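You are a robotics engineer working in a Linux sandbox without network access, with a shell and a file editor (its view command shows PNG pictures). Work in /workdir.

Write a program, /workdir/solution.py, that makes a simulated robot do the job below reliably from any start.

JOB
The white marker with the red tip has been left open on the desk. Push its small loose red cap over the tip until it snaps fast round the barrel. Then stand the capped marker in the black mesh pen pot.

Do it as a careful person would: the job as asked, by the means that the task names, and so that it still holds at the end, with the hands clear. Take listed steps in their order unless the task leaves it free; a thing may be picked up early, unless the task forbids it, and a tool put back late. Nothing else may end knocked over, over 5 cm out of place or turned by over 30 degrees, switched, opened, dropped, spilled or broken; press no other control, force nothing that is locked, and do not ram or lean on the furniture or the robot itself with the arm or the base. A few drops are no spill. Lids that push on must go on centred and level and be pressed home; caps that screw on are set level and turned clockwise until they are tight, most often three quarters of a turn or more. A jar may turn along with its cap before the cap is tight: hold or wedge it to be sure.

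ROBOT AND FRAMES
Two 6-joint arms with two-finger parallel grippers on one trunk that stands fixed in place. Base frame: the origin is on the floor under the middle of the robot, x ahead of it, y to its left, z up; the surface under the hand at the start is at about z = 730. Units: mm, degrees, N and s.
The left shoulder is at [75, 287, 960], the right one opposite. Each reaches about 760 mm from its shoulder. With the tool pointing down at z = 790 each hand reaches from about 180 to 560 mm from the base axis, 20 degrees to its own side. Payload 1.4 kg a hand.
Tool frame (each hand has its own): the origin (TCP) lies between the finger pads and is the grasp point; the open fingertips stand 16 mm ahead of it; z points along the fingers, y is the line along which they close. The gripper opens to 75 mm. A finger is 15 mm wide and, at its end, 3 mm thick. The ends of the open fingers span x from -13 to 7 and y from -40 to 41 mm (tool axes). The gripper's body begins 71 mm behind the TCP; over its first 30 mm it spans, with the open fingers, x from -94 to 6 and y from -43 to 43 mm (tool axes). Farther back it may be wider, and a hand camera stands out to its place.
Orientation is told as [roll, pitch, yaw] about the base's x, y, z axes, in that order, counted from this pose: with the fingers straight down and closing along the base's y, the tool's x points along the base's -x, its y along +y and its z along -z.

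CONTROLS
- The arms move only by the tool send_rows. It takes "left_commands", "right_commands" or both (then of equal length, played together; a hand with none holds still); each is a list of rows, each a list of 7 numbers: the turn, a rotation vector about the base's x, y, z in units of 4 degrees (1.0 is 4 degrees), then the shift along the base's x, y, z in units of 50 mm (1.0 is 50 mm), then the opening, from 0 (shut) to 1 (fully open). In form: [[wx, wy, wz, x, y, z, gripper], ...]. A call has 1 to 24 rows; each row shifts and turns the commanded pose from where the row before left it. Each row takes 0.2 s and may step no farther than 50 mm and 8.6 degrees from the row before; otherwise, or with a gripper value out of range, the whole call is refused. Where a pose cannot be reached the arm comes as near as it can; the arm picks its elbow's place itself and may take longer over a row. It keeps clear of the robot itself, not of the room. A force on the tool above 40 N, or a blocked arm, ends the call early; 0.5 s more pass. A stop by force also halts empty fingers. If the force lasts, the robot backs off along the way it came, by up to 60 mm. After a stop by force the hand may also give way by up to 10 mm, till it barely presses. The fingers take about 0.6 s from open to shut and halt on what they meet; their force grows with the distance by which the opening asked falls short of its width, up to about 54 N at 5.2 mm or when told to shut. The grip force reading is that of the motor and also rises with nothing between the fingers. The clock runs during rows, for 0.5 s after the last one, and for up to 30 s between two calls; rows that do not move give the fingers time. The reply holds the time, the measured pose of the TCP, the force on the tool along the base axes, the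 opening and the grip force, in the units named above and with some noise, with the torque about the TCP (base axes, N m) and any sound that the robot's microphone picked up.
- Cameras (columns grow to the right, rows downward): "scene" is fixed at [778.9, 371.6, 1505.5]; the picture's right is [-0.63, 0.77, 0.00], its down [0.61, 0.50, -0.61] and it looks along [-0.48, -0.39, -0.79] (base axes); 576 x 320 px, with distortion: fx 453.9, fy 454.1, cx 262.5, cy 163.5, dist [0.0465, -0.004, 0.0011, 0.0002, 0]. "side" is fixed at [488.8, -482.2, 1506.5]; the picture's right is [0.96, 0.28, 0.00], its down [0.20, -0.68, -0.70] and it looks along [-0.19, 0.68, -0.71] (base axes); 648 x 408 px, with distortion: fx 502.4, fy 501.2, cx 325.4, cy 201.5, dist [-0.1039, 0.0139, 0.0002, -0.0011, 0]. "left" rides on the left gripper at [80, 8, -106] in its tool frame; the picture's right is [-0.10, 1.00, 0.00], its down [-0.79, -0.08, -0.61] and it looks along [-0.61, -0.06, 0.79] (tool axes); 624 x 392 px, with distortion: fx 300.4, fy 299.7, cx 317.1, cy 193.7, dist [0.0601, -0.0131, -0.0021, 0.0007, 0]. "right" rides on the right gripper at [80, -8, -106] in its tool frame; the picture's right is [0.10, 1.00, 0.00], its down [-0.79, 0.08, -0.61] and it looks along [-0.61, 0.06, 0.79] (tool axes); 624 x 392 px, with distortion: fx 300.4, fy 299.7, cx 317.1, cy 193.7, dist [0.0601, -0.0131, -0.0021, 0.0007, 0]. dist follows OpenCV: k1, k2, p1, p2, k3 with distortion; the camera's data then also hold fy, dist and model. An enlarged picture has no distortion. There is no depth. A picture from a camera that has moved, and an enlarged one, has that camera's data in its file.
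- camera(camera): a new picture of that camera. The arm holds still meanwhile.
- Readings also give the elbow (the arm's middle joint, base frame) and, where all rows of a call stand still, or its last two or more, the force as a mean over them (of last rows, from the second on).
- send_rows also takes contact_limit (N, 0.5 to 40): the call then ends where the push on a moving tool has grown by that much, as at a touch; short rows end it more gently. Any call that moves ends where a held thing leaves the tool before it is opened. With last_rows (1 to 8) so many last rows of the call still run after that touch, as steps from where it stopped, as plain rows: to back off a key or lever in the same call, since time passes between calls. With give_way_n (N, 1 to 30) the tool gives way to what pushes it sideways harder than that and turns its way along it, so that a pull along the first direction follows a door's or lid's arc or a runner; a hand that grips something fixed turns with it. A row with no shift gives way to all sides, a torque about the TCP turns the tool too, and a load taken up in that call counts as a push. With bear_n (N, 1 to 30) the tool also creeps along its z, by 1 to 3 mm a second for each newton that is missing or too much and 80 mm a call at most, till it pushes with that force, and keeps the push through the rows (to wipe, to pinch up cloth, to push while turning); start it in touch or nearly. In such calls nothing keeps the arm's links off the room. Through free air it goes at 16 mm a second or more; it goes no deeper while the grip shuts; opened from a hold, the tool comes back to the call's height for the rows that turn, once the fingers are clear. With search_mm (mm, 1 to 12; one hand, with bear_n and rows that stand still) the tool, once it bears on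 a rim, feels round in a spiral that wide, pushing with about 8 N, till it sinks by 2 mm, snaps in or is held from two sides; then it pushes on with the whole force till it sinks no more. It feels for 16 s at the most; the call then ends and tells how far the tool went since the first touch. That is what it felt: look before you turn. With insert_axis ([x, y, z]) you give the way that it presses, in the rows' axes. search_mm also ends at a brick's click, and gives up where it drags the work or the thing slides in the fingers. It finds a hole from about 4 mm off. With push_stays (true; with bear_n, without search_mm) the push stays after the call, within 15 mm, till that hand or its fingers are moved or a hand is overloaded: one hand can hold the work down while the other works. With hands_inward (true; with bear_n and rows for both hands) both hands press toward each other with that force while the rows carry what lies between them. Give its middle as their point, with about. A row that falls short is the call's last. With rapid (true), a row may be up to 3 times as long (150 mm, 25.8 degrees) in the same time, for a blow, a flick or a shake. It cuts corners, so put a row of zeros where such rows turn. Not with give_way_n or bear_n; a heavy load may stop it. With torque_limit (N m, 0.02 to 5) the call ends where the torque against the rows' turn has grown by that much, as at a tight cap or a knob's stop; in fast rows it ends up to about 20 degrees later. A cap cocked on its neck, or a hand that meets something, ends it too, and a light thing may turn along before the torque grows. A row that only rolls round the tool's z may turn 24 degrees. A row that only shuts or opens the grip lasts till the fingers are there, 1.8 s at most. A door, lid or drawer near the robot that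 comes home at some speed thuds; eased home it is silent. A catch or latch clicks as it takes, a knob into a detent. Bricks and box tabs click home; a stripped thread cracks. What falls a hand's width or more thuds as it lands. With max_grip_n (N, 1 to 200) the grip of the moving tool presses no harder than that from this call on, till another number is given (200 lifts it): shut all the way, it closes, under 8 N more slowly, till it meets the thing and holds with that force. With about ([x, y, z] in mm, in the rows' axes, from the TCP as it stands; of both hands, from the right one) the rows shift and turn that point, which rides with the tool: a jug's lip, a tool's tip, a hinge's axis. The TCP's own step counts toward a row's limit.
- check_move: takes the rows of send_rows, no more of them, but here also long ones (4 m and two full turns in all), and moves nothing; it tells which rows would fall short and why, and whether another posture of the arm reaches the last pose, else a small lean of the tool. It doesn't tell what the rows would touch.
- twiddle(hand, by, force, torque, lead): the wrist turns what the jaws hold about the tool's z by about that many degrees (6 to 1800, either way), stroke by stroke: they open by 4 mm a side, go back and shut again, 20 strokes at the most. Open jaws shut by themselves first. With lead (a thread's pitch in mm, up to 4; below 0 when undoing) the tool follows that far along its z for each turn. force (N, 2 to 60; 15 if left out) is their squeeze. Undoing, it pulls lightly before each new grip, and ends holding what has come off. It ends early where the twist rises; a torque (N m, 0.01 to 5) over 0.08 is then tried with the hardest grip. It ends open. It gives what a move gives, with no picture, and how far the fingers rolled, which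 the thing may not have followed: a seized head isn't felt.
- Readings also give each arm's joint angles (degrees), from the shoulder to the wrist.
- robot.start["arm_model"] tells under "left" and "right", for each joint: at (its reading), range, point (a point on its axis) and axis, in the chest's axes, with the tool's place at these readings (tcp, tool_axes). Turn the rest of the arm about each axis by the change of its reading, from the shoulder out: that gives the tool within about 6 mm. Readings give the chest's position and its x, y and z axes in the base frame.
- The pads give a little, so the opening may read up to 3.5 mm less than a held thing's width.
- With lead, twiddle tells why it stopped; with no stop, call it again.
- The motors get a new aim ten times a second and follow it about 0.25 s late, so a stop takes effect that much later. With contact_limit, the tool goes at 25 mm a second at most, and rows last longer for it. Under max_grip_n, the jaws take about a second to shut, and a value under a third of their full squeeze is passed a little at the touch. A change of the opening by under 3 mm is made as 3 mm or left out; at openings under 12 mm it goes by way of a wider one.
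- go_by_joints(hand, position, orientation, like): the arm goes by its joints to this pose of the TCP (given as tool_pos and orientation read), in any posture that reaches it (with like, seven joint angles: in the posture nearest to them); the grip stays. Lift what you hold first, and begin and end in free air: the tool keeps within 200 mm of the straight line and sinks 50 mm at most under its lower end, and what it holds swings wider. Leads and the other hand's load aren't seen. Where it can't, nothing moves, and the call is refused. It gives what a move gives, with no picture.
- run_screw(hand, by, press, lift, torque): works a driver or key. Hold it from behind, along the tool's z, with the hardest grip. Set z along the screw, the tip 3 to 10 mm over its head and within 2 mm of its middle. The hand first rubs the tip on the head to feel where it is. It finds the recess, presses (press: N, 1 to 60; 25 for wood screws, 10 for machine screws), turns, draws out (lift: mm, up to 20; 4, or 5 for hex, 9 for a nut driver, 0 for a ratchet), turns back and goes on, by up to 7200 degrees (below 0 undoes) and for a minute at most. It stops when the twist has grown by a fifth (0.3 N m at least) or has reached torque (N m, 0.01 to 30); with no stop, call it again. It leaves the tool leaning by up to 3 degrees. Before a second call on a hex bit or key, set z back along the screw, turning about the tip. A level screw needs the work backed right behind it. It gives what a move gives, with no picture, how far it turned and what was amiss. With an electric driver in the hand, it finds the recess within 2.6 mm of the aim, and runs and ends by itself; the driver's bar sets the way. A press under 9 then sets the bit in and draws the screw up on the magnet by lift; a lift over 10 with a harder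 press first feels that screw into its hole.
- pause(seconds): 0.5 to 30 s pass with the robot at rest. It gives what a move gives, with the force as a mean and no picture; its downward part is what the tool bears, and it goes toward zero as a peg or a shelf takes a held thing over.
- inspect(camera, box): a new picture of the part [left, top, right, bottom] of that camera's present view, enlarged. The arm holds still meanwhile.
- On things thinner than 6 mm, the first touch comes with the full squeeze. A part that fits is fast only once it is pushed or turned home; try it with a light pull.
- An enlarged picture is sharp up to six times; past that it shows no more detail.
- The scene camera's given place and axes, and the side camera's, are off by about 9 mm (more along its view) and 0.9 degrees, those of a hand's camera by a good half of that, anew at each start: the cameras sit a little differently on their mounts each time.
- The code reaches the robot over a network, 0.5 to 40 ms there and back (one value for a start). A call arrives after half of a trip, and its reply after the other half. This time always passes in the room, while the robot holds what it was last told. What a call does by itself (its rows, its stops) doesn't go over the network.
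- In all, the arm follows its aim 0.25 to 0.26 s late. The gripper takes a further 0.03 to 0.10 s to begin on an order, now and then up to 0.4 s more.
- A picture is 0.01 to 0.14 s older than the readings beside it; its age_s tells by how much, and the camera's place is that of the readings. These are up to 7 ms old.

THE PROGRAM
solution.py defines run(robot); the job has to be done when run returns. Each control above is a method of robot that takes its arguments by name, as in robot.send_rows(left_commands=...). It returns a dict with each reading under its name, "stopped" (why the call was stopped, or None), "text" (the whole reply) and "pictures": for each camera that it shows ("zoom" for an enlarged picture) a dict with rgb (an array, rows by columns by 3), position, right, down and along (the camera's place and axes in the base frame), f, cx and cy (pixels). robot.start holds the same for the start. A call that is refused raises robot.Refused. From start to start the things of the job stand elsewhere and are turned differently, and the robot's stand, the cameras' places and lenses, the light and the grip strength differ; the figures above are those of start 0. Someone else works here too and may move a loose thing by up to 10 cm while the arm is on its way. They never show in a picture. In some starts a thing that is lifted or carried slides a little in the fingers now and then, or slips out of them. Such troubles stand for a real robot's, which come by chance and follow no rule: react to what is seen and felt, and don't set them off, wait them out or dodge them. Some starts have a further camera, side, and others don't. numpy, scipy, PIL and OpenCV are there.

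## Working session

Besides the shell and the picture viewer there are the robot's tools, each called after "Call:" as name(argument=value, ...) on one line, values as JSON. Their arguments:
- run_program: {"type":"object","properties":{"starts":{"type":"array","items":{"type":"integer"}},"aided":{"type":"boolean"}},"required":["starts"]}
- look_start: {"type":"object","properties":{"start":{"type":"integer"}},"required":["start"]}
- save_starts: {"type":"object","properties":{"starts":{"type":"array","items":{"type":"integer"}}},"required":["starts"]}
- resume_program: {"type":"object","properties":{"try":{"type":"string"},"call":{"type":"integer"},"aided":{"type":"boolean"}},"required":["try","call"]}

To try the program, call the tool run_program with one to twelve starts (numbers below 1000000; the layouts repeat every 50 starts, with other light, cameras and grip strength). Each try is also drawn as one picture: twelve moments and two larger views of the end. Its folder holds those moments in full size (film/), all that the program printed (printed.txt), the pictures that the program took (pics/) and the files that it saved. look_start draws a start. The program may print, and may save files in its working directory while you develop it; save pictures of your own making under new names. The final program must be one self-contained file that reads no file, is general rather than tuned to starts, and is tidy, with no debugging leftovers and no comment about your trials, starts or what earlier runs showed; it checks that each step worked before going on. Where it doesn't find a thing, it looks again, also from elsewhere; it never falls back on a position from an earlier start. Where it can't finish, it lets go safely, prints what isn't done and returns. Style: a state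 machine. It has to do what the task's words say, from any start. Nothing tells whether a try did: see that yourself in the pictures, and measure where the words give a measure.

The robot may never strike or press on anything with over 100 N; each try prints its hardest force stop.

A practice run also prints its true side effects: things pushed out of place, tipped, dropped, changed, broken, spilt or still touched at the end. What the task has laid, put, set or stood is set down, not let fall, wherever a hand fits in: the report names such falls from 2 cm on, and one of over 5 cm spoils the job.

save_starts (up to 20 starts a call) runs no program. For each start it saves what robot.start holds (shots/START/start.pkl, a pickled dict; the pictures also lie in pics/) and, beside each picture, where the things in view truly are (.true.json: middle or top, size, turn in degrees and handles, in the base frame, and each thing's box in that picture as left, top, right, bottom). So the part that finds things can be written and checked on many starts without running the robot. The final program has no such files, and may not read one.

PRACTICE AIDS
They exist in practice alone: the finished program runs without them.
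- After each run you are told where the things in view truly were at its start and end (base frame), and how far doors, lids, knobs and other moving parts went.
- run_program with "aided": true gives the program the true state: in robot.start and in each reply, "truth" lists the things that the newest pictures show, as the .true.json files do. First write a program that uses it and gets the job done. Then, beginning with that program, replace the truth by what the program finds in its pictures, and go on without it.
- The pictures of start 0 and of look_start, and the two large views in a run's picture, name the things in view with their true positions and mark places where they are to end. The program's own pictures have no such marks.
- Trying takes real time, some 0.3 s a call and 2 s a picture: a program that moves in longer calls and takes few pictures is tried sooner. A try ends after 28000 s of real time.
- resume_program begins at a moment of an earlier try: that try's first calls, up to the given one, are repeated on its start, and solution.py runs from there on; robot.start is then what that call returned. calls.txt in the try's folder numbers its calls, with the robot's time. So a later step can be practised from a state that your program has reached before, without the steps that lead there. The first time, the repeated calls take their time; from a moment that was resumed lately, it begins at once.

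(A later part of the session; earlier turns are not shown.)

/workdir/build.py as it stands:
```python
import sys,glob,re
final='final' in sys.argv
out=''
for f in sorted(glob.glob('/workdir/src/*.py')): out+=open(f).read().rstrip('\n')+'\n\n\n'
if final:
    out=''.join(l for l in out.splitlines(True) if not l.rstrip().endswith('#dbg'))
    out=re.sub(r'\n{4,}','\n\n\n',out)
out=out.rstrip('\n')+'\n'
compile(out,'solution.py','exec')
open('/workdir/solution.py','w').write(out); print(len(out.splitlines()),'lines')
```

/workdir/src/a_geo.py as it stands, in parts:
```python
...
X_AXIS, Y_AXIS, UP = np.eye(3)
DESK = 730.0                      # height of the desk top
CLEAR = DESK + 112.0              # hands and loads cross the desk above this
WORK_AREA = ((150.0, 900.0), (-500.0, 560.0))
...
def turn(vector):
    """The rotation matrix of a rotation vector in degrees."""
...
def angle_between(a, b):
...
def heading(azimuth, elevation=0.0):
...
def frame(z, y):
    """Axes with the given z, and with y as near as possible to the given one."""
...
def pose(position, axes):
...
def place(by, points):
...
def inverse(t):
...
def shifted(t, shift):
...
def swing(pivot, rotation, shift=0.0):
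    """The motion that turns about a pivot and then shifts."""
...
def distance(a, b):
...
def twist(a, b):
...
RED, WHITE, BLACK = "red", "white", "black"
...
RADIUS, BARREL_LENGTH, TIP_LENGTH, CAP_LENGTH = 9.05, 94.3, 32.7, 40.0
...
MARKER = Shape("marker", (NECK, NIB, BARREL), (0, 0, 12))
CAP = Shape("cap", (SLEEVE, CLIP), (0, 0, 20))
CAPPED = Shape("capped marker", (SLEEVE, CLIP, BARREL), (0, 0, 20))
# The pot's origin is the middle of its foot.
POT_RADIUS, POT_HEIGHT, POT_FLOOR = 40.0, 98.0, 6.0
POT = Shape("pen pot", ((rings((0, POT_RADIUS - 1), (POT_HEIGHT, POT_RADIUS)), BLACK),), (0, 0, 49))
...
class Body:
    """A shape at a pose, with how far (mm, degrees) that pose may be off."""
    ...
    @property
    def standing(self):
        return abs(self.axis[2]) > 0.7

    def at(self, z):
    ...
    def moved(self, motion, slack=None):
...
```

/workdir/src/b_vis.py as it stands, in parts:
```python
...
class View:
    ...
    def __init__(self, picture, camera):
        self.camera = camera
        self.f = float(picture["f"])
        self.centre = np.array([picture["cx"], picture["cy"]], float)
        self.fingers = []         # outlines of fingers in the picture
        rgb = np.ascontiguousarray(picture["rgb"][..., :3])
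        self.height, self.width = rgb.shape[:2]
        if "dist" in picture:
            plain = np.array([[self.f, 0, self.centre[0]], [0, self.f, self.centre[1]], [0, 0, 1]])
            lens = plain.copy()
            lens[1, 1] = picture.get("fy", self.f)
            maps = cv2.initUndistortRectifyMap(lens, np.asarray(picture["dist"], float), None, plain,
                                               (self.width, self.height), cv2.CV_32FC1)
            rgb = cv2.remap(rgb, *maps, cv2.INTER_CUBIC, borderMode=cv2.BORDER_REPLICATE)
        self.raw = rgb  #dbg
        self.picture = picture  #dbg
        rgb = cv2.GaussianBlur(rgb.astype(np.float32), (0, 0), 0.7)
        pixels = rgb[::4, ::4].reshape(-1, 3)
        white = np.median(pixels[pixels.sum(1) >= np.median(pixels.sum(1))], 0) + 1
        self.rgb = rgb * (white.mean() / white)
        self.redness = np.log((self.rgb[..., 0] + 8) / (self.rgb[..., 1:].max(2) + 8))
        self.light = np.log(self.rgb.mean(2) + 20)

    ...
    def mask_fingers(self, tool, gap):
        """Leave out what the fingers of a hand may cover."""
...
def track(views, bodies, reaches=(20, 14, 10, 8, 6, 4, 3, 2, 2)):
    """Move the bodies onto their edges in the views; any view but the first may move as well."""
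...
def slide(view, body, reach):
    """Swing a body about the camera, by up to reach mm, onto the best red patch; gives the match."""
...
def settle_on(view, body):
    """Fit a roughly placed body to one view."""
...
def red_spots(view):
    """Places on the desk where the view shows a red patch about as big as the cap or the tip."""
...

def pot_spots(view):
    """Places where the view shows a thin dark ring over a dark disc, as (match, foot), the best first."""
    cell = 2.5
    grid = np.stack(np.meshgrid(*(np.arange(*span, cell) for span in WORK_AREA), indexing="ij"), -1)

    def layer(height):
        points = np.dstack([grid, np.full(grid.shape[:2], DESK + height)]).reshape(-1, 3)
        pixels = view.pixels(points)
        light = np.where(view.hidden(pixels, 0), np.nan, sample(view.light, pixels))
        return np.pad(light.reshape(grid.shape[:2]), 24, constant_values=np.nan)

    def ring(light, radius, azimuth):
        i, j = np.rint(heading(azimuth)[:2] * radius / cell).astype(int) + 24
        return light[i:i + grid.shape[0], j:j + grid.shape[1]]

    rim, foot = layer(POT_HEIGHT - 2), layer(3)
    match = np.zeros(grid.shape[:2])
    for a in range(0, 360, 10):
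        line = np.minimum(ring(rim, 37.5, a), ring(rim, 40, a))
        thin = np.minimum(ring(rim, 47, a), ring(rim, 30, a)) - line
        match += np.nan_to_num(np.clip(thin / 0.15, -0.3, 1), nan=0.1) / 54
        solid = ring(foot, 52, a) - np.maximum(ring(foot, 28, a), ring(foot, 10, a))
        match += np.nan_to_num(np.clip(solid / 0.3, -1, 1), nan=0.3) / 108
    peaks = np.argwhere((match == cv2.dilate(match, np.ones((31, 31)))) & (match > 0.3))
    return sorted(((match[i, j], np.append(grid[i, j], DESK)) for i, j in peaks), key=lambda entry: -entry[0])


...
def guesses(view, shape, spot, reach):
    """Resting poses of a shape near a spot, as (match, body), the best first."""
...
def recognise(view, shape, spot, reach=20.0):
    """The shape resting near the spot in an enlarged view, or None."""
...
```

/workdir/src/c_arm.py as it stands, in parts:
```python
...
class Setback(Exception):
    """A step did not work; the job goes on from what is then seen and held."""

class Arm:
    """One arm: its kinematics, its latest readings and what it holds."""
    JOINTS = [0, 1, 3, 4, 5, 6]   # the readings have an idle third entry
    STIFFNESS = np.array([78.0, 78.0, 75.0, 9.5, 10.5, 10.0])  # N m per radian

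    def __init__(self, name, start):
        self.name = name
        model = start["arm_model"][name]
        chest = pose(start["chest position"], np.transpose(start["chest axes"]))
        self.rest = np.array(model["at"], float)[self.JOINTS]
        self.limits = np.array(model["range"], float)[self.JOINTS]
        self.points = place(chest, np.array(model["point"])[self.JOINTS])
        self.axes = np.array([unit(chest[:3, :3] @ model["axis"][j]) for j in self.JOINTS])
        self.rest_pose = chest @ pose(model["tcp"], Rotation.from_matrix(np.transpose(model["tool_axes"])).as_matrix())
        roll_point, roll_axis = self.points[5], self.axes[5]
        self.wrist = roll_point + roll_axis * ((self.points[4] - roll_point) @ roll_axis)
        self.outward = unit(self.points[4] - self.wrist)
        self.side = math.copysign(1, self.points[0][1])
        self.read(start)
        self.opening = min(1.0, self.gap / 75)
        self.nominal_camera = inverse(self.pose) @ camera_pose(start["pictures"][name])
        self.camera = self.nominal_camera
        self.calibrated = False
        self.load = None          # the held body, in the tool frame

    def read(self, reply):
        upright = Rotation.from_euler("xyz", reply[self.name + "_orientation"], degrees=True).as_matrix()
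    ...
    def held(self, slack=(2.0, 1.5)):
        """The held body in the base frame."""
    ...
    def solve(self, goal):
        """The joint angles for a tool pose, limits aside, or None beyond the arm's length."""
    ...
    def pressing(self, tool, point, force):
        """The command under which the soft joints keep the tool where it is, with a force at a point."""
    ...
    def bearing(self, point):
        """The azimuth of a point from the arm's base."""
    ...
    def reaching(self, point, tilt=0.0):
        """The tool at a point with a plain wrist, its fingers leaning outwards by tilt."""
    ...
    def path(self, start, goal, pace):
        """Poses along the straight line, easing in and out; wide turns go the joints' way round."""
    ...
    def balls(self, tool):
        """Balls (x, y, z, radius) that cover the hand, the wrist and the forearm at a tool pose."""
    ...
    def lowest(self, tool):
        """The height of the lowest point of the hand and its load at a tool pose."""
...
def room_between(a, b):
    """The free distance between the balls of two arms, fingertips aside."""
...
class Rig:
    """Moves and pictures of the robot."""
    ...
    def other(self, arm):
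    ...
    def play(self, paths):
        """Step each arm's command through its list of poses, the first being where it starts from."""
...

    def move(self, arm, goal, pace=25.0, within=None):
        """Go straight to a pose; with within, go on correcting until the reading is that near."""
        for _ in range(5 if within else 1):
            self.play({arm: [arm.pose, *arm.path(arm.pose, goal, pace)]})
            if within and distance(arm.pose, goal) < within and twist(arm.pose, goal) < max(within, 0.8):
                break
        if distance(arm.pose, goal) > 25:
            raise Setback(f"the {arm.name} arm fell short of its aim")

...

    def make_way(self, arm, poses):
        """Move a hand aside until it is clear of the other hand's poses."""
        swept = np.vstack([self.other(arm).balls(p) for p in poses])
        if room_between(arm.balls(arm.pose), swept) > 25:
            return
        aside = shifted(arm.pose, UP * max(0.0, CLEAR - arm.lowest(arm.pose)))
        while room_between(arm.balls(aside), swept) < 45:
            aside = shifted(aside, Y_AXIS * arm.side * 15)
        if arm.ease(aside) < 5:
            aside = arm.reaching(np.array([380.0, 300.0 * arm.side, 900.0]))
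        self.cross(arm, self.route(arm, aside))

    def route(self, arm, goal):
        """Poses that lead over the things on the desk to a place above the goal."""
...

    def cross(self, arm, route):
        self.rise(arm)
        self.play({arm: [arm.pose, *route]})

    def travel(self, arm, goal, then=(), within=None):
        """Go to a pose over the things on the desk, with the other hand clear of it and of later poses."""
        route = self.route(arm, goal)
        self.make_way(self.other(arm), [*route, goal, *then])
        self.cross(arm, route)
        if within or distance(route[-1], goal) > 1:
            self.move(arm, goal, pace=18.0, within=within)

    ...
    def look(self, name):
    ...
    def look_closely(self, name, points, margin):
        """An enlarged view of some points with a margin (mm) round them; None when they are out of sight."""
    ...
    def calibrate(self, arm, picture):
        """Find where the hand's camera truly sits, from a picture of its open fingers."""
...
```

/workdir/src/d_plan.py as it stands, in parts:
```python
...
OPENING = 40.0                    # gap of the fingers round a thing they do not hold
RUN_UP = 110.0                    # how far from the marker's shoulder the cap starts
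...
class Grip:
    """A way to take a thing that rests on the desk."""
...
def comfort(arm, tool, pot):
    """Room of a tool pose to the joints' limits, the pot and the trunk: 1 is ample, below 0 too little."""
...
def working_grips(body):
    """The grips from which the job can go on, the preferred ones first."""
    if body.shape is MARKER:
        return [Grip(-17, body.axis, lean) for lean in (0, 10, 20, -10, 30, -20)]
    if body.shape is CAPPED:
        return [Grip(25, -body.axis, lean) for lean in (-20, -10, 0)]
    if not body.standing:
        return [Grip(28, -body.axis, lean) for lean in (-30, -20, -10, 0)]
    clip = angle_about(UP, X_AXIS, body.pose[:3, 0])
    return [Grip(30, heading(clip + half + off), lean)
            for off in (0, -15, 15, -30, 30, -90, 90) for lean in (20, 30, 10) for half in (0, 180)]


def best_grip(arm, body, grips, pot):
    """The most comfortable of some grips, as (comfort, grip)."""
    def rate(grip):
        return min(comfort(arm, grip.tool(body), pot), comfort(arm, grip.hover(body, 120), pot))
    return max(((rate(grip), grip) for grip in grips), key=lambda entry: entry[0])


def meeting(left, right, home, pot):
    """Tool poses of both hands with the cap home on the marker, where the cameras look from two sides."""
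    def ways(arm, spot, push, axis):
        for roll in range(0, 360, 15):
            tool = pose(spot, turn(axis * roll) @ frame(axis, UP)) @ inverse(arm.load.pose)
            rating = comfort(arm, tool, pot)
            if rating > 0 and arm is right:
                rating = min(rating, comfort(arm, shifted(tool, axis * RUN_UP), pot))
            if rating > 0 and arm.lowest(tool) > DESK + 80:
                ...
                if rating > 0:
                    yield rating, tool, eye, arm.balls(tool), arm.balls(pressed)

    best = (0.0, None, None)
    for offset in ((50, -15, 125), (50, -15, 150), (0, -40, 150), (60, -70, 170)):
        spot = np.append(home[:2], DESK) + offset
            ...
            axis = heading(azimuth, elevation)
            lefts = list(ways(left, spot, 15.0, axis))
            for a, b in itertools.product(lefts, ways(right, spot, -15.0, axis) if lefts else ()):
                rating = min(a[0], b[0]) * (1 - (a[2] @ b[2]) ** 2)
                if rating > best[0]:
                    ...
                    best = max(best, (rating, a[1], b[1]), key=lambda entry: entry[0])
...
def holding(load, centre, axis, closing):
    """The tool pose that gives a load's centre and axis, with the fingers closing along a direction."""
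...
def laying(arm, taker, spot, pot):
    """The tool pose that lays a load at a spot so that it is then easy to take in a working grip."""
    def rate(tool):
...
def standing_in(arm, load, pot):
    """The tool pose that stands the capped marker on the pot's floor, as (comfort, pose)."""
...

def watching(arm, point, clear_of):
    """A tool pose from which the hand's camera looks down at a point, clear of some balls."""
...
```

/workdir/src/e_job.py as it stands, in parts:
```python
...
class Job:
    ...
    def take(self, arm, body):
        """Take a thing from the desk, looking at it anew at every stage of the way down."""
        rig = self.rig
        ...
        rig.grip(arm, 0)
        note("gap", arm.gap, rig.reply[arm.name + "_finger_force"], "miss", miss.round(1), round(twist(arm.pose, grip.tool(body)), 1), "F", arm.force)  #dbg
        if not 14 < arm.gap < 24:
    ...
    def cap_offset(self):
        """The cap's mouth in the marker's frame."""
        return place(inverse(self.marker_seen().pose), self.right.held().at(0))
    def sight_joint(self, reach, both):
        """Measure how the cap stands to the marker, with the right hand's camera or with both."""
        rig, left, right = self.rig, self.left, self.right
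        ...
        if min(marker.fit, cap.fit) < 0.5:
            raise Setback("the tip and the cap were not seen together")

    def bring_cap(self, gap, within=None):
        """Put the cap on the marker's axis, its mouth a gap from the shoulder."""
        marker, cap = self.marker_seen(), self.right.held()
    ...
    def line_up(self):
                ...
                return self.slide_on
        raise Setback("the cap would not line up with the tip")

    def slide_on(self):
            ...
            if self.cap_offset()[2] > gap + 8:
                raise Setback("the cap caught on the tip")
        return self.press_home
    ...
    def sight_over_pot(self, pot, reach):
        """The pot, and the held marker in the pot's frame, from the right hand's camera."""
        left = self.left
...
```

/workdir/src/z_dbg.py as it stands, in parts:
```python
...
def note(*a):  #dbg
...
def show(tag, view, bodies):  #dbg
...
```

View /workdir/viz/m.png

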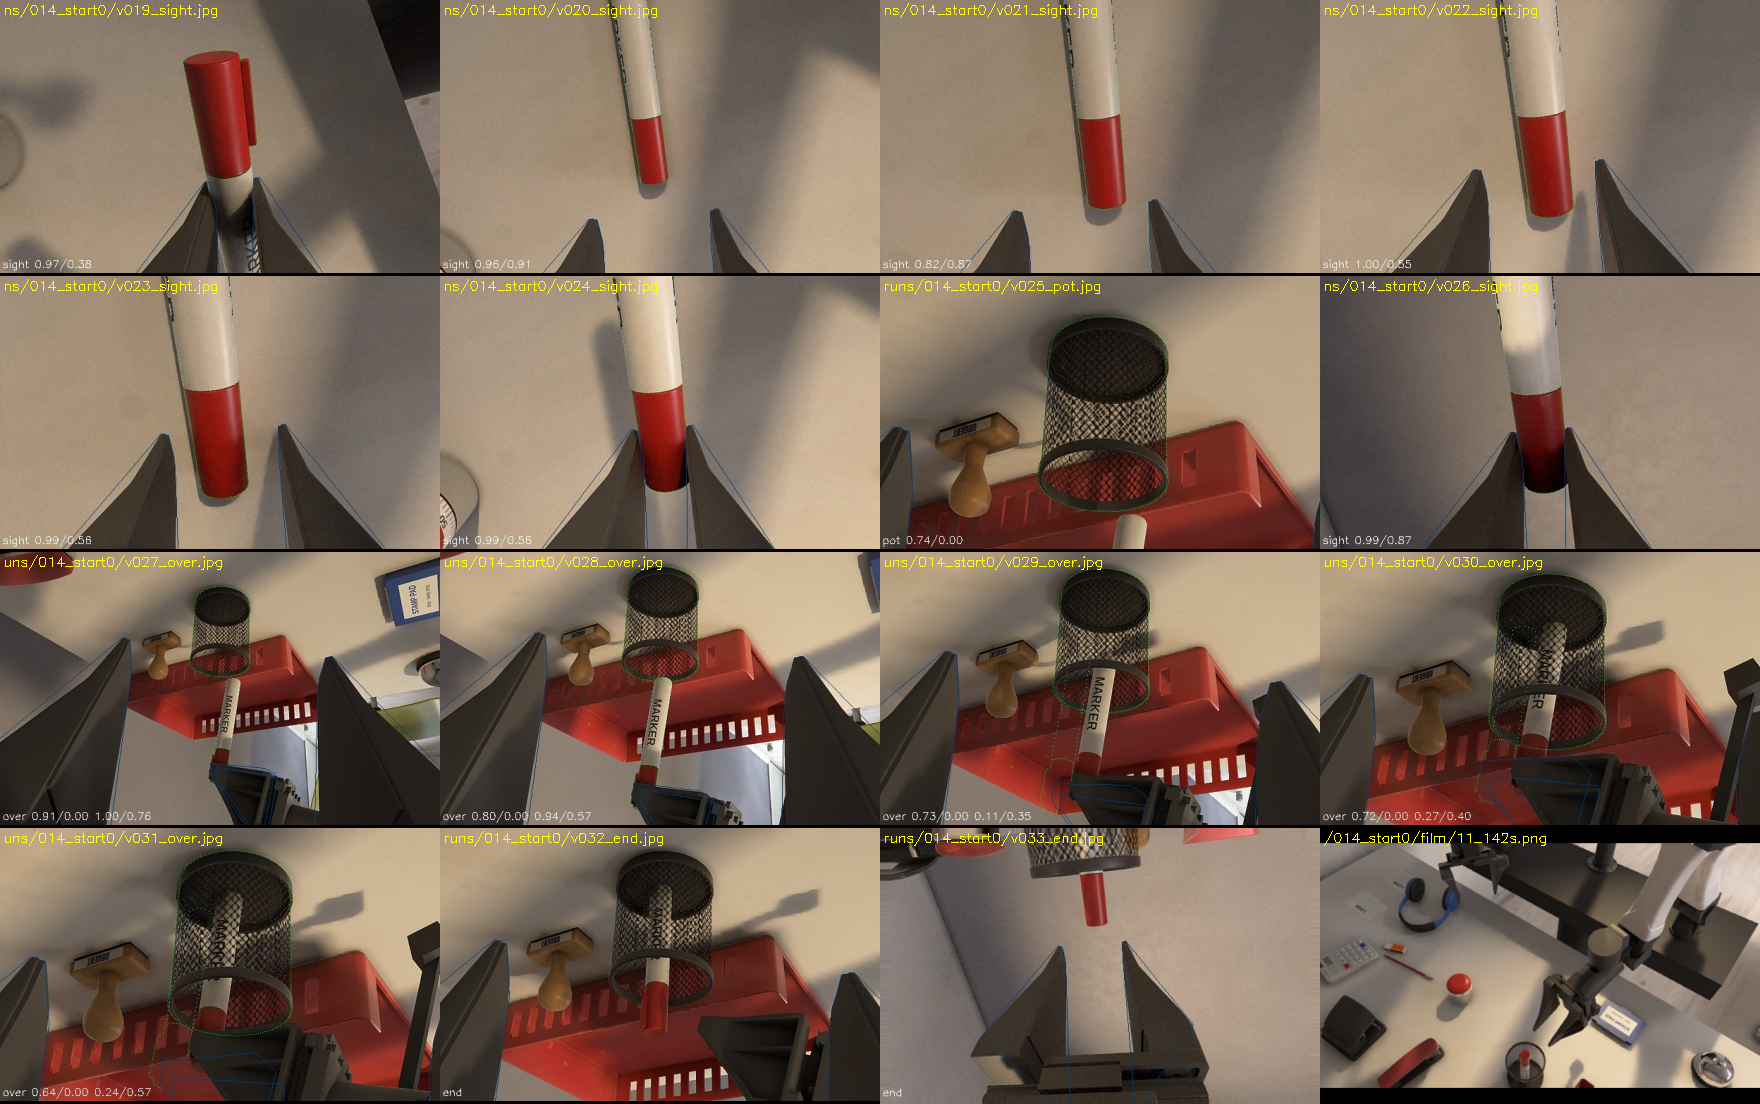

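```bash
cd /workdir && cp src/e_job.py tools/e_job_v1.txt && python3 - <<'EOF'
s=open('src/a_geo.py').read()
s=s.replace("40.0, 98.0, 6.0","40.0, 98.0, 4.0").replace("CLEAR = DESK + 112.0 ","CLEAR = DESK + 116.0 ")
open('src/a_geo.py','w').write(s)

s=open('src/b_vis.py').read()
s=s.replace('''def pot_spots(view):
    """Places where the view shows a thin dark ring over a dark disc, as (match, foot), the best first."""''','''def pot_spots(view, level):
    """Places at a level where the view shows a thin dark ring over a dark disc, as (match, foot)."""''')
s=s.replace("np.full(grid.shape[:2], DESK + height)","np.full(grid.shape[:2], level + height)")
s=s.replace('''    return sorted(((match[i, j], np.append(grid[i, j], DESK)) for i, j in peaks), key=lambda entry: -entry[0])''','''    return [(match[i, j], np.append(grid[i, j], level)) for i, j in peaks]''')
s=s.replace("(match > 0.3))","(match > 0.35))")
open('src/b_vis.py','w').write(s)

s=open('src/c_arm.py').read()
old=s[s.index('    def move(self'):s.index('    def make_way')]
new='''    def follow(self, arm, poses):
        self.play({arm: [arm.pose, *poses]})
        if distance(arm.pose, poses[-1]) > 25:
            raise Setback(f"the {arm.name} arm fell short of its aim")

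    def move(self, arm, goal, pace=18.0, within=None):
        """Go straight to a pose; with within, go on correcting until the reading is that near."""
        self.follow(arm, arm.path(arm.pose, goal, pace))
        for _ in range(4 if within else 0):
            miss = distance(arm.pose, goal)
            if miss < within and twist(arm.pose, goal) < max(within, 0.8):
                break
            self.follow(arm, arm.path(arm.pose, goal, pace))
            if distance(arm.pose, goal) > max(7.0, 0.8 * miss):
                raise Setback(f"something holds the {arm.name} hand up")

    def rise(self, arm):
        """Lift the hand straight up until all of it is above the things on the desk."""
        lift = CLEAR - arm.lowest(arm.pose)
        if lift > 6:
            self.move(arm, shifted(arm.pose, UP * lift), within=7.0)

'''
s=s.replace(old,new)
s=s.replace('''        self.cross(arm, self.route(arm, aside))
''','''        self.rise(arm)
        self.follow(arm, self.route(arm, aside))
''')
s=s.replace('''    def cross(self, arm, route):
        self.rise(arm)
        self.play({arm: [arm.pose, *route]})

''','')
s=s.replace('''        self.cross(arm, route)
''','''        self.rise(arm)
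        self.follow(arm, self.route(arm, goal))
''').replace("self.move(arm, goal, pace=18.0, within=within)","self.move(arm, goal, within=within)")
s=s.replace('''        self.load = None          # the held body, in the tool frame
''','''        self.load = None          # the held body, in the tool frame
        self.source = None        # where it was taken: its centre and axis, and the fingers' closing line
''')
open('src/c_arm.py','w').write(s)

s=open('src/d_plan.py').read()
old=s[s.index('def watching'):]
new='''def watching(arm, pot, clear_of, shunned):
    """A tool pose from which the hand's camera sees the pot, and a cap over it against the far room."""
    def option(reach, height, swerve):
        eye = pot + UP * height - heading(arm.bearing(pot) + swerve) * reach
        tool = pose(eye, frame(pot + UP * (POT_HEIGHT + 35) - eye, UP)) @ inverse(arm.camera)
        rating = min(comfort(arm, tool, None), (arm.lowest(tool) - CLEAR) / 10,
                     (room_between(arm.balls(tool), clear_of) - 25) / 25)
        tried = any(distance(tool, other) < 80 for other in shunned)
        return rating - reach / 1000 - height / 300 - abs(swerve - 15) / 300 - 0.5 * tried, tool

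    options = itertools.product((280, 340, 400, 470, 550), (220, 245, 280, 330), (15, 0, 30, -15))
    return max((option(*triple) for triple in options), key=lambda entry: entry[0])[1]
'''
s=s.replace(old,new)
s=s.replace("def meeting(left, right, home, pot):","def meeting(left, right, home, pot, shunned):")
s=s.replace('''            lefts = list(ways(left, spot, 15.0, axis))
''','''            lefts = list(ways(left, spot, 15.0, axis))
            appeal = 0.5 if any(angle_between(axis, other) < 25 for other in shunned) else 1.0
''').replace("rating = min(a[0], b[0]) * (1 -","rating = appeal * min(a[0], b[0]) * (1 -")
s=s.replace('''def best_grip(''','''def handling_grips(body):
    """Grips that are good enough to move a thing elsewhere."""
    if body.standing:
        return [Grip(20 + 10 * body.axis[2], heading(a), 25) for a in range(0, 360, 20)]
    station = {MARKER: -35, CAP: 20, CAPPED: -27}[body.shape]
    return [Grip(station, body.axis * end, lean) for lean in (0, 15, -15, 30, -30) for end in (1, -1)]


def best_grip(''')
s=s.replace('''    if not body.standing:
        return [Grip(28, -body.axis, lean) for lean in (-30, -20, -10, 0)]
''','''    if not body.standing:
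        return [Grip(28, -body.axis, lean) for lean in (-30, -20, -10, 0)]
    if body.axis[2] < 0:
        return []
''')
s=s.replace("    return max(((rate(grip), grip) for grip in grips), key=lambda entry: entry[0])","    return max(((rate(grip), grip) for grip in grips), key=lambda entry: entry[0], default=(-1.0, None))")
open('src/d_plan.py','w').write(s)
EOF
cat > src/e_scout.py <<'EOF'
# ----------------------------------------------------------------- finding

class Scout:
    """Finds and measures things through the cameras."""
    LOOKOUTS = ((290, 130, 1000), (400, 250, 980), (240, 330, 1020))

    def __init__(self, rig):
        self.rig = rig

    def search(self, shape, views):
        """A shape resting on the desk, from plain views and close looks at the likeliest spots; or None."""
        if shape is POT:
            return self.search_pot(views)
        leads = [(guesses(view, shape, spot, 8)[0][0], name, spot)
                 for name, view in views.items() for spot in red_spots(view)]
        for match, name, spot in sorted(leads, key=lambda lead: -lead[0])[:6]:
            view = self.rig.look_closely(name, spot, 45 if shape is CAP else 90) if match > 0.35 else None
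            body = view and recognise(view, shape, spot)
            show("search", view, [body])  #dbg
            if body:
                return body
        return None

    def search_pot(self, views):
        leads = [(match, name, spot) for name, view in views.items()
                 for error in ((0, -18, 18, -36, 36) if name in self.rig.arms else (0,))
                 for match, spot in pot_spots(view, DESK + error)]
        for match, name, spot in sorted(leads, key=lambda lead: -lead[0])[:4]:
            pot = Body(POT, pose(spot, np.eye(3)), (25.0, 3.0))
            view = self.rig.look_closely(name, place(pot.pose, POT.points()), 25)
            if view:
                track([view], [pot])
                show("pot", view, [pot])  #dbg
                note("pot", name, round(match, 2), spot.round(), round(pot.fit, 2), pot.at(0).round(), pot.axis.round(2))  #dbg
                if pot.fit > 0.45:
                    return pot
        return None

    def find(self, shape):
        """Search through all cameras as they stand, then with the empty hands at other places."""
        rig = self.rig
        for lookout in (None, *self.LOOKOUTS):
            for arm in rig.arms.values():
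                if lookout and not arm.load:
                    rig.travel(arm, arm.reaching(np.array(lookout) * (1, arm.side, 1)))
            body = self.search(shape, {name: rig.look(name) for name in rig.lenses})
            if body:
                return body
        raise Missing(f"the {shape.name} is nowhere to be seen")

    def sight(self, arm, body, reach):
        """Where a thing is, from a close view of where it is thought to be; None if it is not there."""
        points = np.vstack([place(body.pose, body.shape.points(RED)), body.at(0 if body.shape is CAP else -20)])
        view = self.rig.look_closely(arm.name, points, reach + 10)
        if view is None:
            return None
        seen = body.moved(np.eye(4), (reach / 2, 3.0))
        slide(view, seen, reach)
        seen = settle_on(view, seen)
        show("sight", view, [seen])  #dbg
        note("sight", body.shape.name, round(seen.fit, 2), round(seen.barrel_fit, 2), "moved", (seen.middle - body.middle).round(1), round(angle_between(seen.axis, body.axis), 1), "in tool", place(inverse(arm.pose), seen.pose[:3, 3]).round(1), (arm.pose[:3, :3].T @ seen.axis).round(2))  #dbg
        return seen if seen.fit > 0.6 and angle_between(seen.axis, body.axis) < 15 else None

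    def check_load(self, arm):
        """Measure anew how a held thing sits in the fingers."""
        seen = self.sight(arm, arm.held(), 12)
        if seen:
            arm.load = seen.moved(inverse(arm.pose))

    def sight_in_pot(self, name, upright):
        """Whether the cap shows above the rim, near where it would be with the marker upright."""
        view = self.rig.look_closely(name, upright.middle, 70)
        if view is None:
            return False
        leanings = [np.zeros(3), *(heading(a) * lean for a in range(0, 360, 45) for lean in (14, 28))]
        caps = [Body(CAP, swing(upright.at(-60), turn(lean)) @ upright.pose, (20.0, 6.0)) for lean in leanings]
        matches = [slide(view, cap, 25) for cap in caps]
        caps = [settle_on(view, caps[k]) for k in np.argsort(matches)[-3:]]
        cap = max(caps, key=lambda cap: cap.fit)
        offset = cap.middle - upright.middle
        show("inpot", view, [cap])  #dbg
        note("in pot", name, round(cap.fit, 2), offset.round(), round(angle_between(cap.axis, UP)))  #dbg
        return cap.fit > 0.55 and np.hypot(*offset[:2]) < 75 and abs(offset[2] + 5) < 30
EOF
rm src/e_job.py; cat > src/f_job.py <<'EOF'
# --------------------------------------------------------------------- job

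class Job:
    """The job as a state machine: each state is a method that returns the next state."""
    MOST_SETBACKS = 14

    def __init__(self, robot):
        self.rig = Rig(robot)
        self.scout = Scout(self.rig)
        self.left, self.right = self.rig.left, self.rig.right
        self.leads = {}           # where things on the desk were last seen, by shape
        self.pot = None           # the middle of the pot's foot
        self.home = None          # the centre of the marker as first taken: a free patch of the desk
        self.skew = np.eye(4)     # from the left arm's reckoning to the right arm's
        self.engaged = False      # the cap is held at the tip or on it
        self.capped = False
        self.upright = None       # the marker standing in the pot, as the left arm reckons
        self.tried_axes, self.tried_lookouts = [], []
        self.setbacks = 0
        self.trouble = ""

    def run(self):
        state = self.survey
        while state:
            note("==", state.__name__, self.rig.reply["t"])  #dbg
            try:
                state = state()
            except (Setback, self.rig.robot.Refused) as setback:
                note("SETBACK", setback)  #dbg
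                self.trouble = str(setback)
                self.setbacks += 5 if isinstance(setback, Missing) else 1
                state = self.recover

    # ---- states that steer

    def survey(self):
        rig = self.rig
        pictures = rig.robot.start["pictures"]
        for arm in rig.arms.values():
            rig.calibrate(arm, pictures[arm.name])
        views = {name: rig.view(name, picture) for name, picture in pictures.items()}
        self.leads = {shape: self.scout.search(shape, views) for shape in (MARKER, CAP, POT)}
        return self.choose

    def choose(self):
        """The next step, from what is done and what the hands hold."""
        if self.pot is None:
            self.pot = np.append(self.locate(POT).at(0)[:2], DESK)
        if not self.capped:
            if not self.right.load:
                return self.take_cap
            return self.line_up if self.left.load else self.take_marker
        if not self.left.load:
            return self.check_pot if self.upright else self.take_capped
        return self.carry_to_pot if self.left.load.axis[0] < 0 else self.turn_round

    def recover(self):
        """Draw the hands apart and up after a setback."""
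        if self.setbacks > self.MOST_SETBACKS:
            return self.give_up
        rig = self.rig
        for arm in rig.arms.values():
            if not arm.load:
                rig.grip(arm, OPENING)
        if self.engaged:
            self.engaged = False
            rig.move(self.right, shifted(self.right.pose, self.tried_axes[-1] * 65), pace=8.0)
        for arm in rig.arms.values():
            rig.rise(arm)
        return self.choose

    def give_up(self):
        """Put down what is held, and tell what is left to do."""
        for arm in (self.right, self.left):
            try:
                if arm.load:
                    self.put_back(arm)
                self.rig.grip(arm, OPENING)
                self.rig.rise(arm)
            except (Setback, self.rig.robot.Refused) as setback:
                print(f"The {arm.name} hand could not be cleared: {setback}")
        undone = "" if self.capped else "the cap is not on the marker, and "
        print(f"Not done: {undone}the marker does not stand in the pot ({self.trouble}).")

    # ---- taking and laying down

    def take_cap(self):
        return self.fetch(self.right, CAP)

    def take_marker(self):
        return self.fetch(self.left, MARKER)

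    def take_capped(self):
        return self.fetch(self.left, CAPPED)

    def turn_round(self):
        """Lay the capped marker down so that the same hand can take it by the cap."""
        self.scout.check_load(self.left)
        self.lay_down(self.left, self.left)
        return self.choose

    def locate(self, shape):
        return self.leads.pop(shape, None) or self.scout.find(shape)

    def fetch(self, arm, shape):
        """Take a thing in a working grip; if it lies awkwardly for that, first move it."""
        body = self.locate(shape)
        rating, grip = best_grip(arm, body, working_grips(body), self.pot)
        note("grip", round(rating, 2), grip and (grip.side.round(2), grip.lean))  #dbg
        if rating > 0:
            self.take(arm, body, grip)
            return self.choose
        for helper in (arm, self.rig.other(arm)):
            rating, grip = best_grip(helper, body, handling_grips(body), self.pot)
            if rating > 0:
                if helper.load:
                    self.put_back(helper)
                self.take(helper, body, grip)
                self.lay_down(helper, arm)
                self.setbacks += 1
                return self.choose
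        raise Missing(f"the {shape.name} lies where no hand can take it")

    def take(self, arm, body, grip):
        """Take a thing from the desk, looking at it anew at every stage of the way down."""
        rig = self.rig
        arm.opening = OPENING / 75
        rig.travel(arm, grip.hover(body, 120), then=[grip.hover(body, 60), grip.tool(body)])
        if not arm.calibrated:
            rig.calibrate(arm, rig.look(arm.name).picture)
        for height, reach in ((120, 45), (60, 20), (20, 12), (0, 8), (0, 6), (0, 6)):
            if height < 120:
                rig.move(arm, grip.hover(body, height), within=None if height > 30 else 1.5)
            seen = self.scout.sight(arm, body, reach)
            if seen is None:
                raise Setback(f"the {body.shape.name} is no longer where it was seen")
            body = seen
            miss = place(inverse(arm.pose), grip.tool(body)[:3, 3])
            if np.abs(miss).max() < 2.0:
                break
        rig.grip(arm, 0)
        note("gap", arm.gap, rig.reply[arm.name + "_finger_force"], "miss", miss.round(1), round(twist(arm.pose, grip.tool(body)), 1), "F", arm.force)  #dbg
        if not 14 < arm.gap < 24:
            raise Setback(f"the fingers missed the {body.shape.name}")
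        load = body.moved(inverse(arm.pose))
        arm.load = load.moved(pose(-Y_AXIS * load.at(grip.station)[1], np.eye(3)))
        arm.source = (body.centre, body.axis, arm.pose[:3, 1])
        if self.home is None and body.shape is MARKER:
            self.home = body.centre
        rig.rise(arm)
        self.scout.check_load(arm)

    def set_down(self, arm, tool):
        rig = self.rig
        rig.travel(arm, shifted(tool, UP * 10), then=[tool], within=2.5)
        rig.move(arm, shifted(tool, -UP * 3), pace=5.0)
        note("laid", (arm.pose - tool)[:3, 3].round(1), arm.force)  #dbg
        self.leads[arm.load.shape], arm.load = arm.held(), None
        rig.grip(arm, OPENING)
        rig.rise(arm)

    def put_back(self, arm):
        self.set_down(arm, holding(arm.load, *arm.source))

    def lay_down(self, arm, taker):
        rating, tool = laying(arm, taker, self.home, self.pot)
        note("laying", round(rating, 2), arm.load.moved(tool).axis.round(2))  #dbg
        self.set_down(arm, tool)

    # ---- capping

    def line_up(self):
        """Bring the cap's mouth just in front of the tip."""
        rig, left, right = self.rig, self.left, self.right
        tool_left, tool_right = meeting(left, right, self.home, self.pot, self.tried_axes)
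        if tool_left is None:
            self.put_back(left)
            self.put_back(right)
            raise Setback("the hands cannot meet as they hold the parts")
        axis = left.load.moved(tool_left).axis
        self.tried_axes.append(axis)
        rig.travel(right, shifted(tool_right, axis * RUN_UP))
        rig.travel(left, tool_left, within=3.0)
        self.engaged, self.skew = True, np.eye(4)
        rig.move(right, shifted(tool_right, axis * 70), within=3.0)
        self.sight_joint(35, both=False)
        for gap in (44, 37, 37, 37, 37):
            self.bring_cap(gap, within=1.0)
            self.sight_joint(6, both=True)
            if gap < 40 and np.hypot(*self.cap_offset()[:2]) < 1.5:
                return self.slide_on
        raise Setback("the cap would not line up with the tip")

    def slide_on(self):
        for gap in (25, 12, 0):
            self.bring_cap(gap)
            if self.cap_offset()[2] > gap + 8:
                raise Setback("the cap caught on the tip")
        return self.press_home

    def press_home(self):
        """Press harder until the cap snaps on, then try it with a light pull."""
        rig, left, right = self.rig, self.left, self.right
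        joint, rest = left.held(), {left: left.pose, right: right.pose}

        def ramp(start, end):
            forces = [*np.linspace(start, end, 2 + int(abs(end - start) / 2)), end, end]
            rig.play({arm: [arm.pressing(tool, joint.at(0), joint.axis * force * arm.side) for force in forces]
                      for arm, tool in rest.items()})
            note("ramp", end, self.cap_offset().round(1), "moved", [((a.pose - t)[:3, 3] @ joint.pose[:3, :3]).round(1).tolist() for a, t in rest.items()], [round(twist(a.pose, t), 1) for a, t in rest.items()], "F", [round(a.force @ joint.axis, 1) for a in rest], rig.sounds)  #dbg
            return end

        rig.sounds, force = "", 0.0
        while "snap" not in rig.sounds and force < 22:
            force = ramp(force, max(7.0, force + 3))
        ramp(force, 0.0)
        seated = self.cap_offset()[2]
        ramp(0.0, -3.0)
        given = self.cap_offset()[2] - seated
        ramp(-3.0, 0.0)
        if "snap" not in rig.sounds.rpartition("pop")[2] or seated > 6 or given > 7:
            raise Setback("the cap did not snap fast")
        return self.let_go_cap

    def let_go_cap(self):
        rig, left, right = self.rig, self.left, self.right
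        cap = right.held()
        clip = inverse(self.skew @ left.pose)[:3, :3] @ cap.pose[:3, 1]
        left.load = Body(CAPPED, pose(left.load.at(0), frame(left.load.axis, clip)))
        right.load, self.capped, self.engaged = None, True, False
        rig.grip(right, OPENING)
        rig.move(right, shifted(right.pose, cap.axis * 70))
        return self.choose

    def cap_offset(self):
        """The cap's mouth in the marker's frame."""
        return place(inverse(self.skew @ self.left.held().pose), self.right.held().at(0))

    def bring_cap(self, gap, within=None):
        """Put the cap on the marker's axis, its mouth a gap from the shoulder."""
        marker, cap = self.left.held().moved(self.skew), self.right.held()
        rotation = turn(np.degrees(np.cross(cap.axis, marker.axis)))
        goal = swing(cap.at(0), rotation, marker.at(gap) - cap.at(0)) @ self.right.pose
        self.rig.move(self.right, goal, pace=6.0, within=within)
        note("bring", gap, self.cap_offset().round(1), self.right.force, self.left.force)  #dbg

    def sight_joint(self, reach, both):
        """Measure how the cap stands to the marker, with the right hand's camera or with both."""
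        rig, left, right = self.rig, self.left, self.right
        marker, cap = left.held((reach / 2, 3.0)).moved(self.skew), right.held()
        views = [rig.look_closely("right", np.vstack([marker.at(-25), cap.at(CAP_LENGTH)]), reach + 15)]
        if reach > 10:
            slide(views[0], marker, reach)
        track(views, [marker, cap])
        if both:
            own = left.held((3.0, 2.0))
            views.append(rig.look_closely("left", np.vstack([own.at(-15), own.at(55)]), 15))
            track(views[1:], [own])
            left.load = own.moved(inverse(left.pose))
            views[1].camera = marker.pose @ inverse(own.pose) @ views[1].camera
            views[1].mask_fingers(right.pose, right.gap)
            note("  single", place(inverse(marker.pose), cap.at(0)).round(1), round(angle_between(marker.axis, cap.axis), 1), round(marker.fit, 2), round(cap.fit, 2), "own", round(own.fit, 2), left.load.at(0).round(1))  #dbg
            track(views, [marker, cap])
        right.load = cap.moved(inverse(right.pose))
        self.skew = marker.pose @ inverse(left.held().pose)
        for view in views: show("joint", view, [marker, cap])  #dbg
        note("joint", self.cap_offset().round(1), round(angle_between(marker.axis, cap.axis), 1), round(marker.fit, 2), round(cap.fit, 2), "load", right.load.at(0).round(1), right.load.axis.round(3))  #dbg
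        if min(marker.fit, cap.fit) < 0.5:
            raise Setback("the tip and the cap were not seen together")

    # ---- standing it in the pot

    def carry_to_pot(self):
        """Hold the marker upright just over the middle of the pot, watched by the right hand's camera."""
        rig, left, right = self.rig, self.left, self.right
        rating, tool = standing_in(left, left.load, self.pot)
        if rating < -0.4:
            raise Missing("the pot is out of reach")
        hover = shifted(tool, UP * (POT_HEIGHT + 28))
        note("standing", round(rating, 2), left.solve(tool).round(), left.load.moved(tool).axis.round(2))  #dbg
        swept = np.vstack([left.balls(p) for p in (*rig.route(left, hover), tool)])
        self.tried_lookouts.append(watching(right, self.pot, swept, self.tried_lookouts))
        right.opening = 1.0
        rig.travel(right, self.tried_lookouts[-1])
        self.upright = left.load.moved(tool)
        rig.travel(left, hover, within=3.0)
        self.scout.check_load(left)
        self.skew, pot = np.eye(4), self.scout.search(POT, {"right": rig.look("right")})
        for reach in (50, 15, 15, 15, 15):
            pot, marker = self.sight_over_pot(pot, reach)
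            middle, rear = marker.at(POT_HEIGHT / 2 - BARREL_LENGTH), marker.at(-BARREL_LENGTH)
            if reach < 20 and np.hypot(*middle[:2]) < 6:
                self.upright = left.held().moved(pose(UP * (POT_FLOOR - rear[2]), np.eye(3)))
                return self.lower
            shift = np.array([-middle[0], -middle[1], POT_HEIGHT + 16 - rear[2]])
            rig.move(left, shifted(left.pose, shift), pace=12.0, within=2.5)
        raise Setback("the marker would not line up with the pot")

    def sight_over_pot(self, pot, reach):
        """The pot, and the held marker in the pot's frame, from the right hand's camera."""
        left = self.left
        marker = left.held((reach / 2, 3.0)).moved(self.skew)
        view = pot and self.rig.look_closely(
            "right", np.vstack([place(body.pose, body.shape.points()) for body in (pot, marker)]), reach)
        if view:
            pot = pot.moved(np.eye(4), (5.0, 2.0))
            track([view], [pot])
        if not view or pot.fit < 0.4:
            self.pot = None
            raise Setback("the pot is no longer where it was seen")
        slide(view, marker, reach)
        view.mask_fingers(marker.pose @ inverse(left.load.pose), left.gap)
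        track([view], [marker])
        show("over", view, [pot, marker])  #dbg
        relative = marker.moved(inverse(pot.pose))
        note("over", round(pot.fit, 2), round(marker.fit, 2), round(marker.barrel_fit, 2), "rear", relative.at(-BARREL_LENGTH).round(1), "axis", relative.axis.round(2), left.held().axis.round(2), "skew", (marker.middle - left.held().middle).round())  #dbg
        if marker.fit + marker.barrel_fit < 0.8:
            raise Setback("the marker was not seen over the pot")
        self.skew = marker.pose @ inverse(left.held().pose)
        return pot, relative

    def lower(self):
        """Lower the marker until the pot's floor bears it, and let go."""
        rig, left = self.rig, self.left
        goal = self.upright.pose @ inverse(left.load.pose)
        for height in (80, 45, 10):
            rig.move(left, shifted(goal, UP * height), pace=10.0, within=4.0)
        for _ in range(6):
            before = left.pose[2, 3]
            rig.move(left, shifted(left.pose, -UP * 4), pace=5.0)
            note("low", (left.pose - goal)[:3, 3].round(1), left.force)  #dbg
            if before - left.pose[2, 3] < 1.5 and before < goal[2, 3] + 6:
                break
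        self.upright, left.load = left.held(), None
        rig.grip(left, OPENING)
        rig.move(left, shifted(left.pose, UP * 20 - left.pose[:3, 2] * 75), pace=10.0)
        return self.check_pot

    def check_pot(self):
        rig = self.rig
        rig.rise(self.left)
        upright, self.upright = self.upright, None
        if any(self.scout.sight_in_pot(name, upright) for name in ("left", "right", *rig.fixed)):
            print("Done: the capped marker stands in the pot.")
            return None
        raise Setback("the marker was not seen standing in the pot")


def run(robot):
    Job(robot).run()
EOF
python3 - <<'EOF'
s=open('/workdir/src/c_arm.py').read()
s=s.replace('''

class Arm:''','''

class Missing(Setback):
    """A thing cannot be found or reached."""


class Arm:''',1)
open('/workdir/src/c_arm.py','w').write(s)
s=open('/workdir/src/b_vis.py').read()
s=s.replace("        self.picture = picture  #dbg\n","").replace("        self.camera = camera\n        self.f =","        self.picture, self.camera = picture, camera\n        self.f =")
open('/workdir/src/b_vis.py','w').write(s)
EOF
python3 build.py
cat > tools/rep.py <<'EOF'
import sys,glob,os,re
ds=sorted(glob.glob('/workdir/runs/*'))[-int(sys.argv[1]):]
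for d in ds:
    L=open(d+'/log.txt').read().splitlines() if os.path.exists(d+'/log.txt') else []
    P=open(d+'/printed.txt').read().strip().splitlines()
    print(os.path.basename(d),'|',P[-1][:150] if P else '')
    st=''
    for l in L:
        if l.startswith('=='): st=l.split()[1]
        if l.startswith(('SETBACK','STOP')) or (l.startswith('TEXT') and l!="TEXT ['heard: snap']"): print('    ',st,l[:190])
    f=[float(l.split()[-1]) if 0 else float(re.search(r'sight \D+ ([\d.]+)',l).group(1)) for l in L if l.startswith('sight')]
    sn=[l.split()[1] for l in L if l.startswith('ramp') and 'snap' in l][:1]
    print('     min sight',min(f,default=0),'snap',sn,'|',' ; '.join(l[:34] for l in L if l.startswith('over'))[:150],'|',' ; '.join(l for l in L if l.startswith('in pot')))
EOF
```

```text
1437 lines
```

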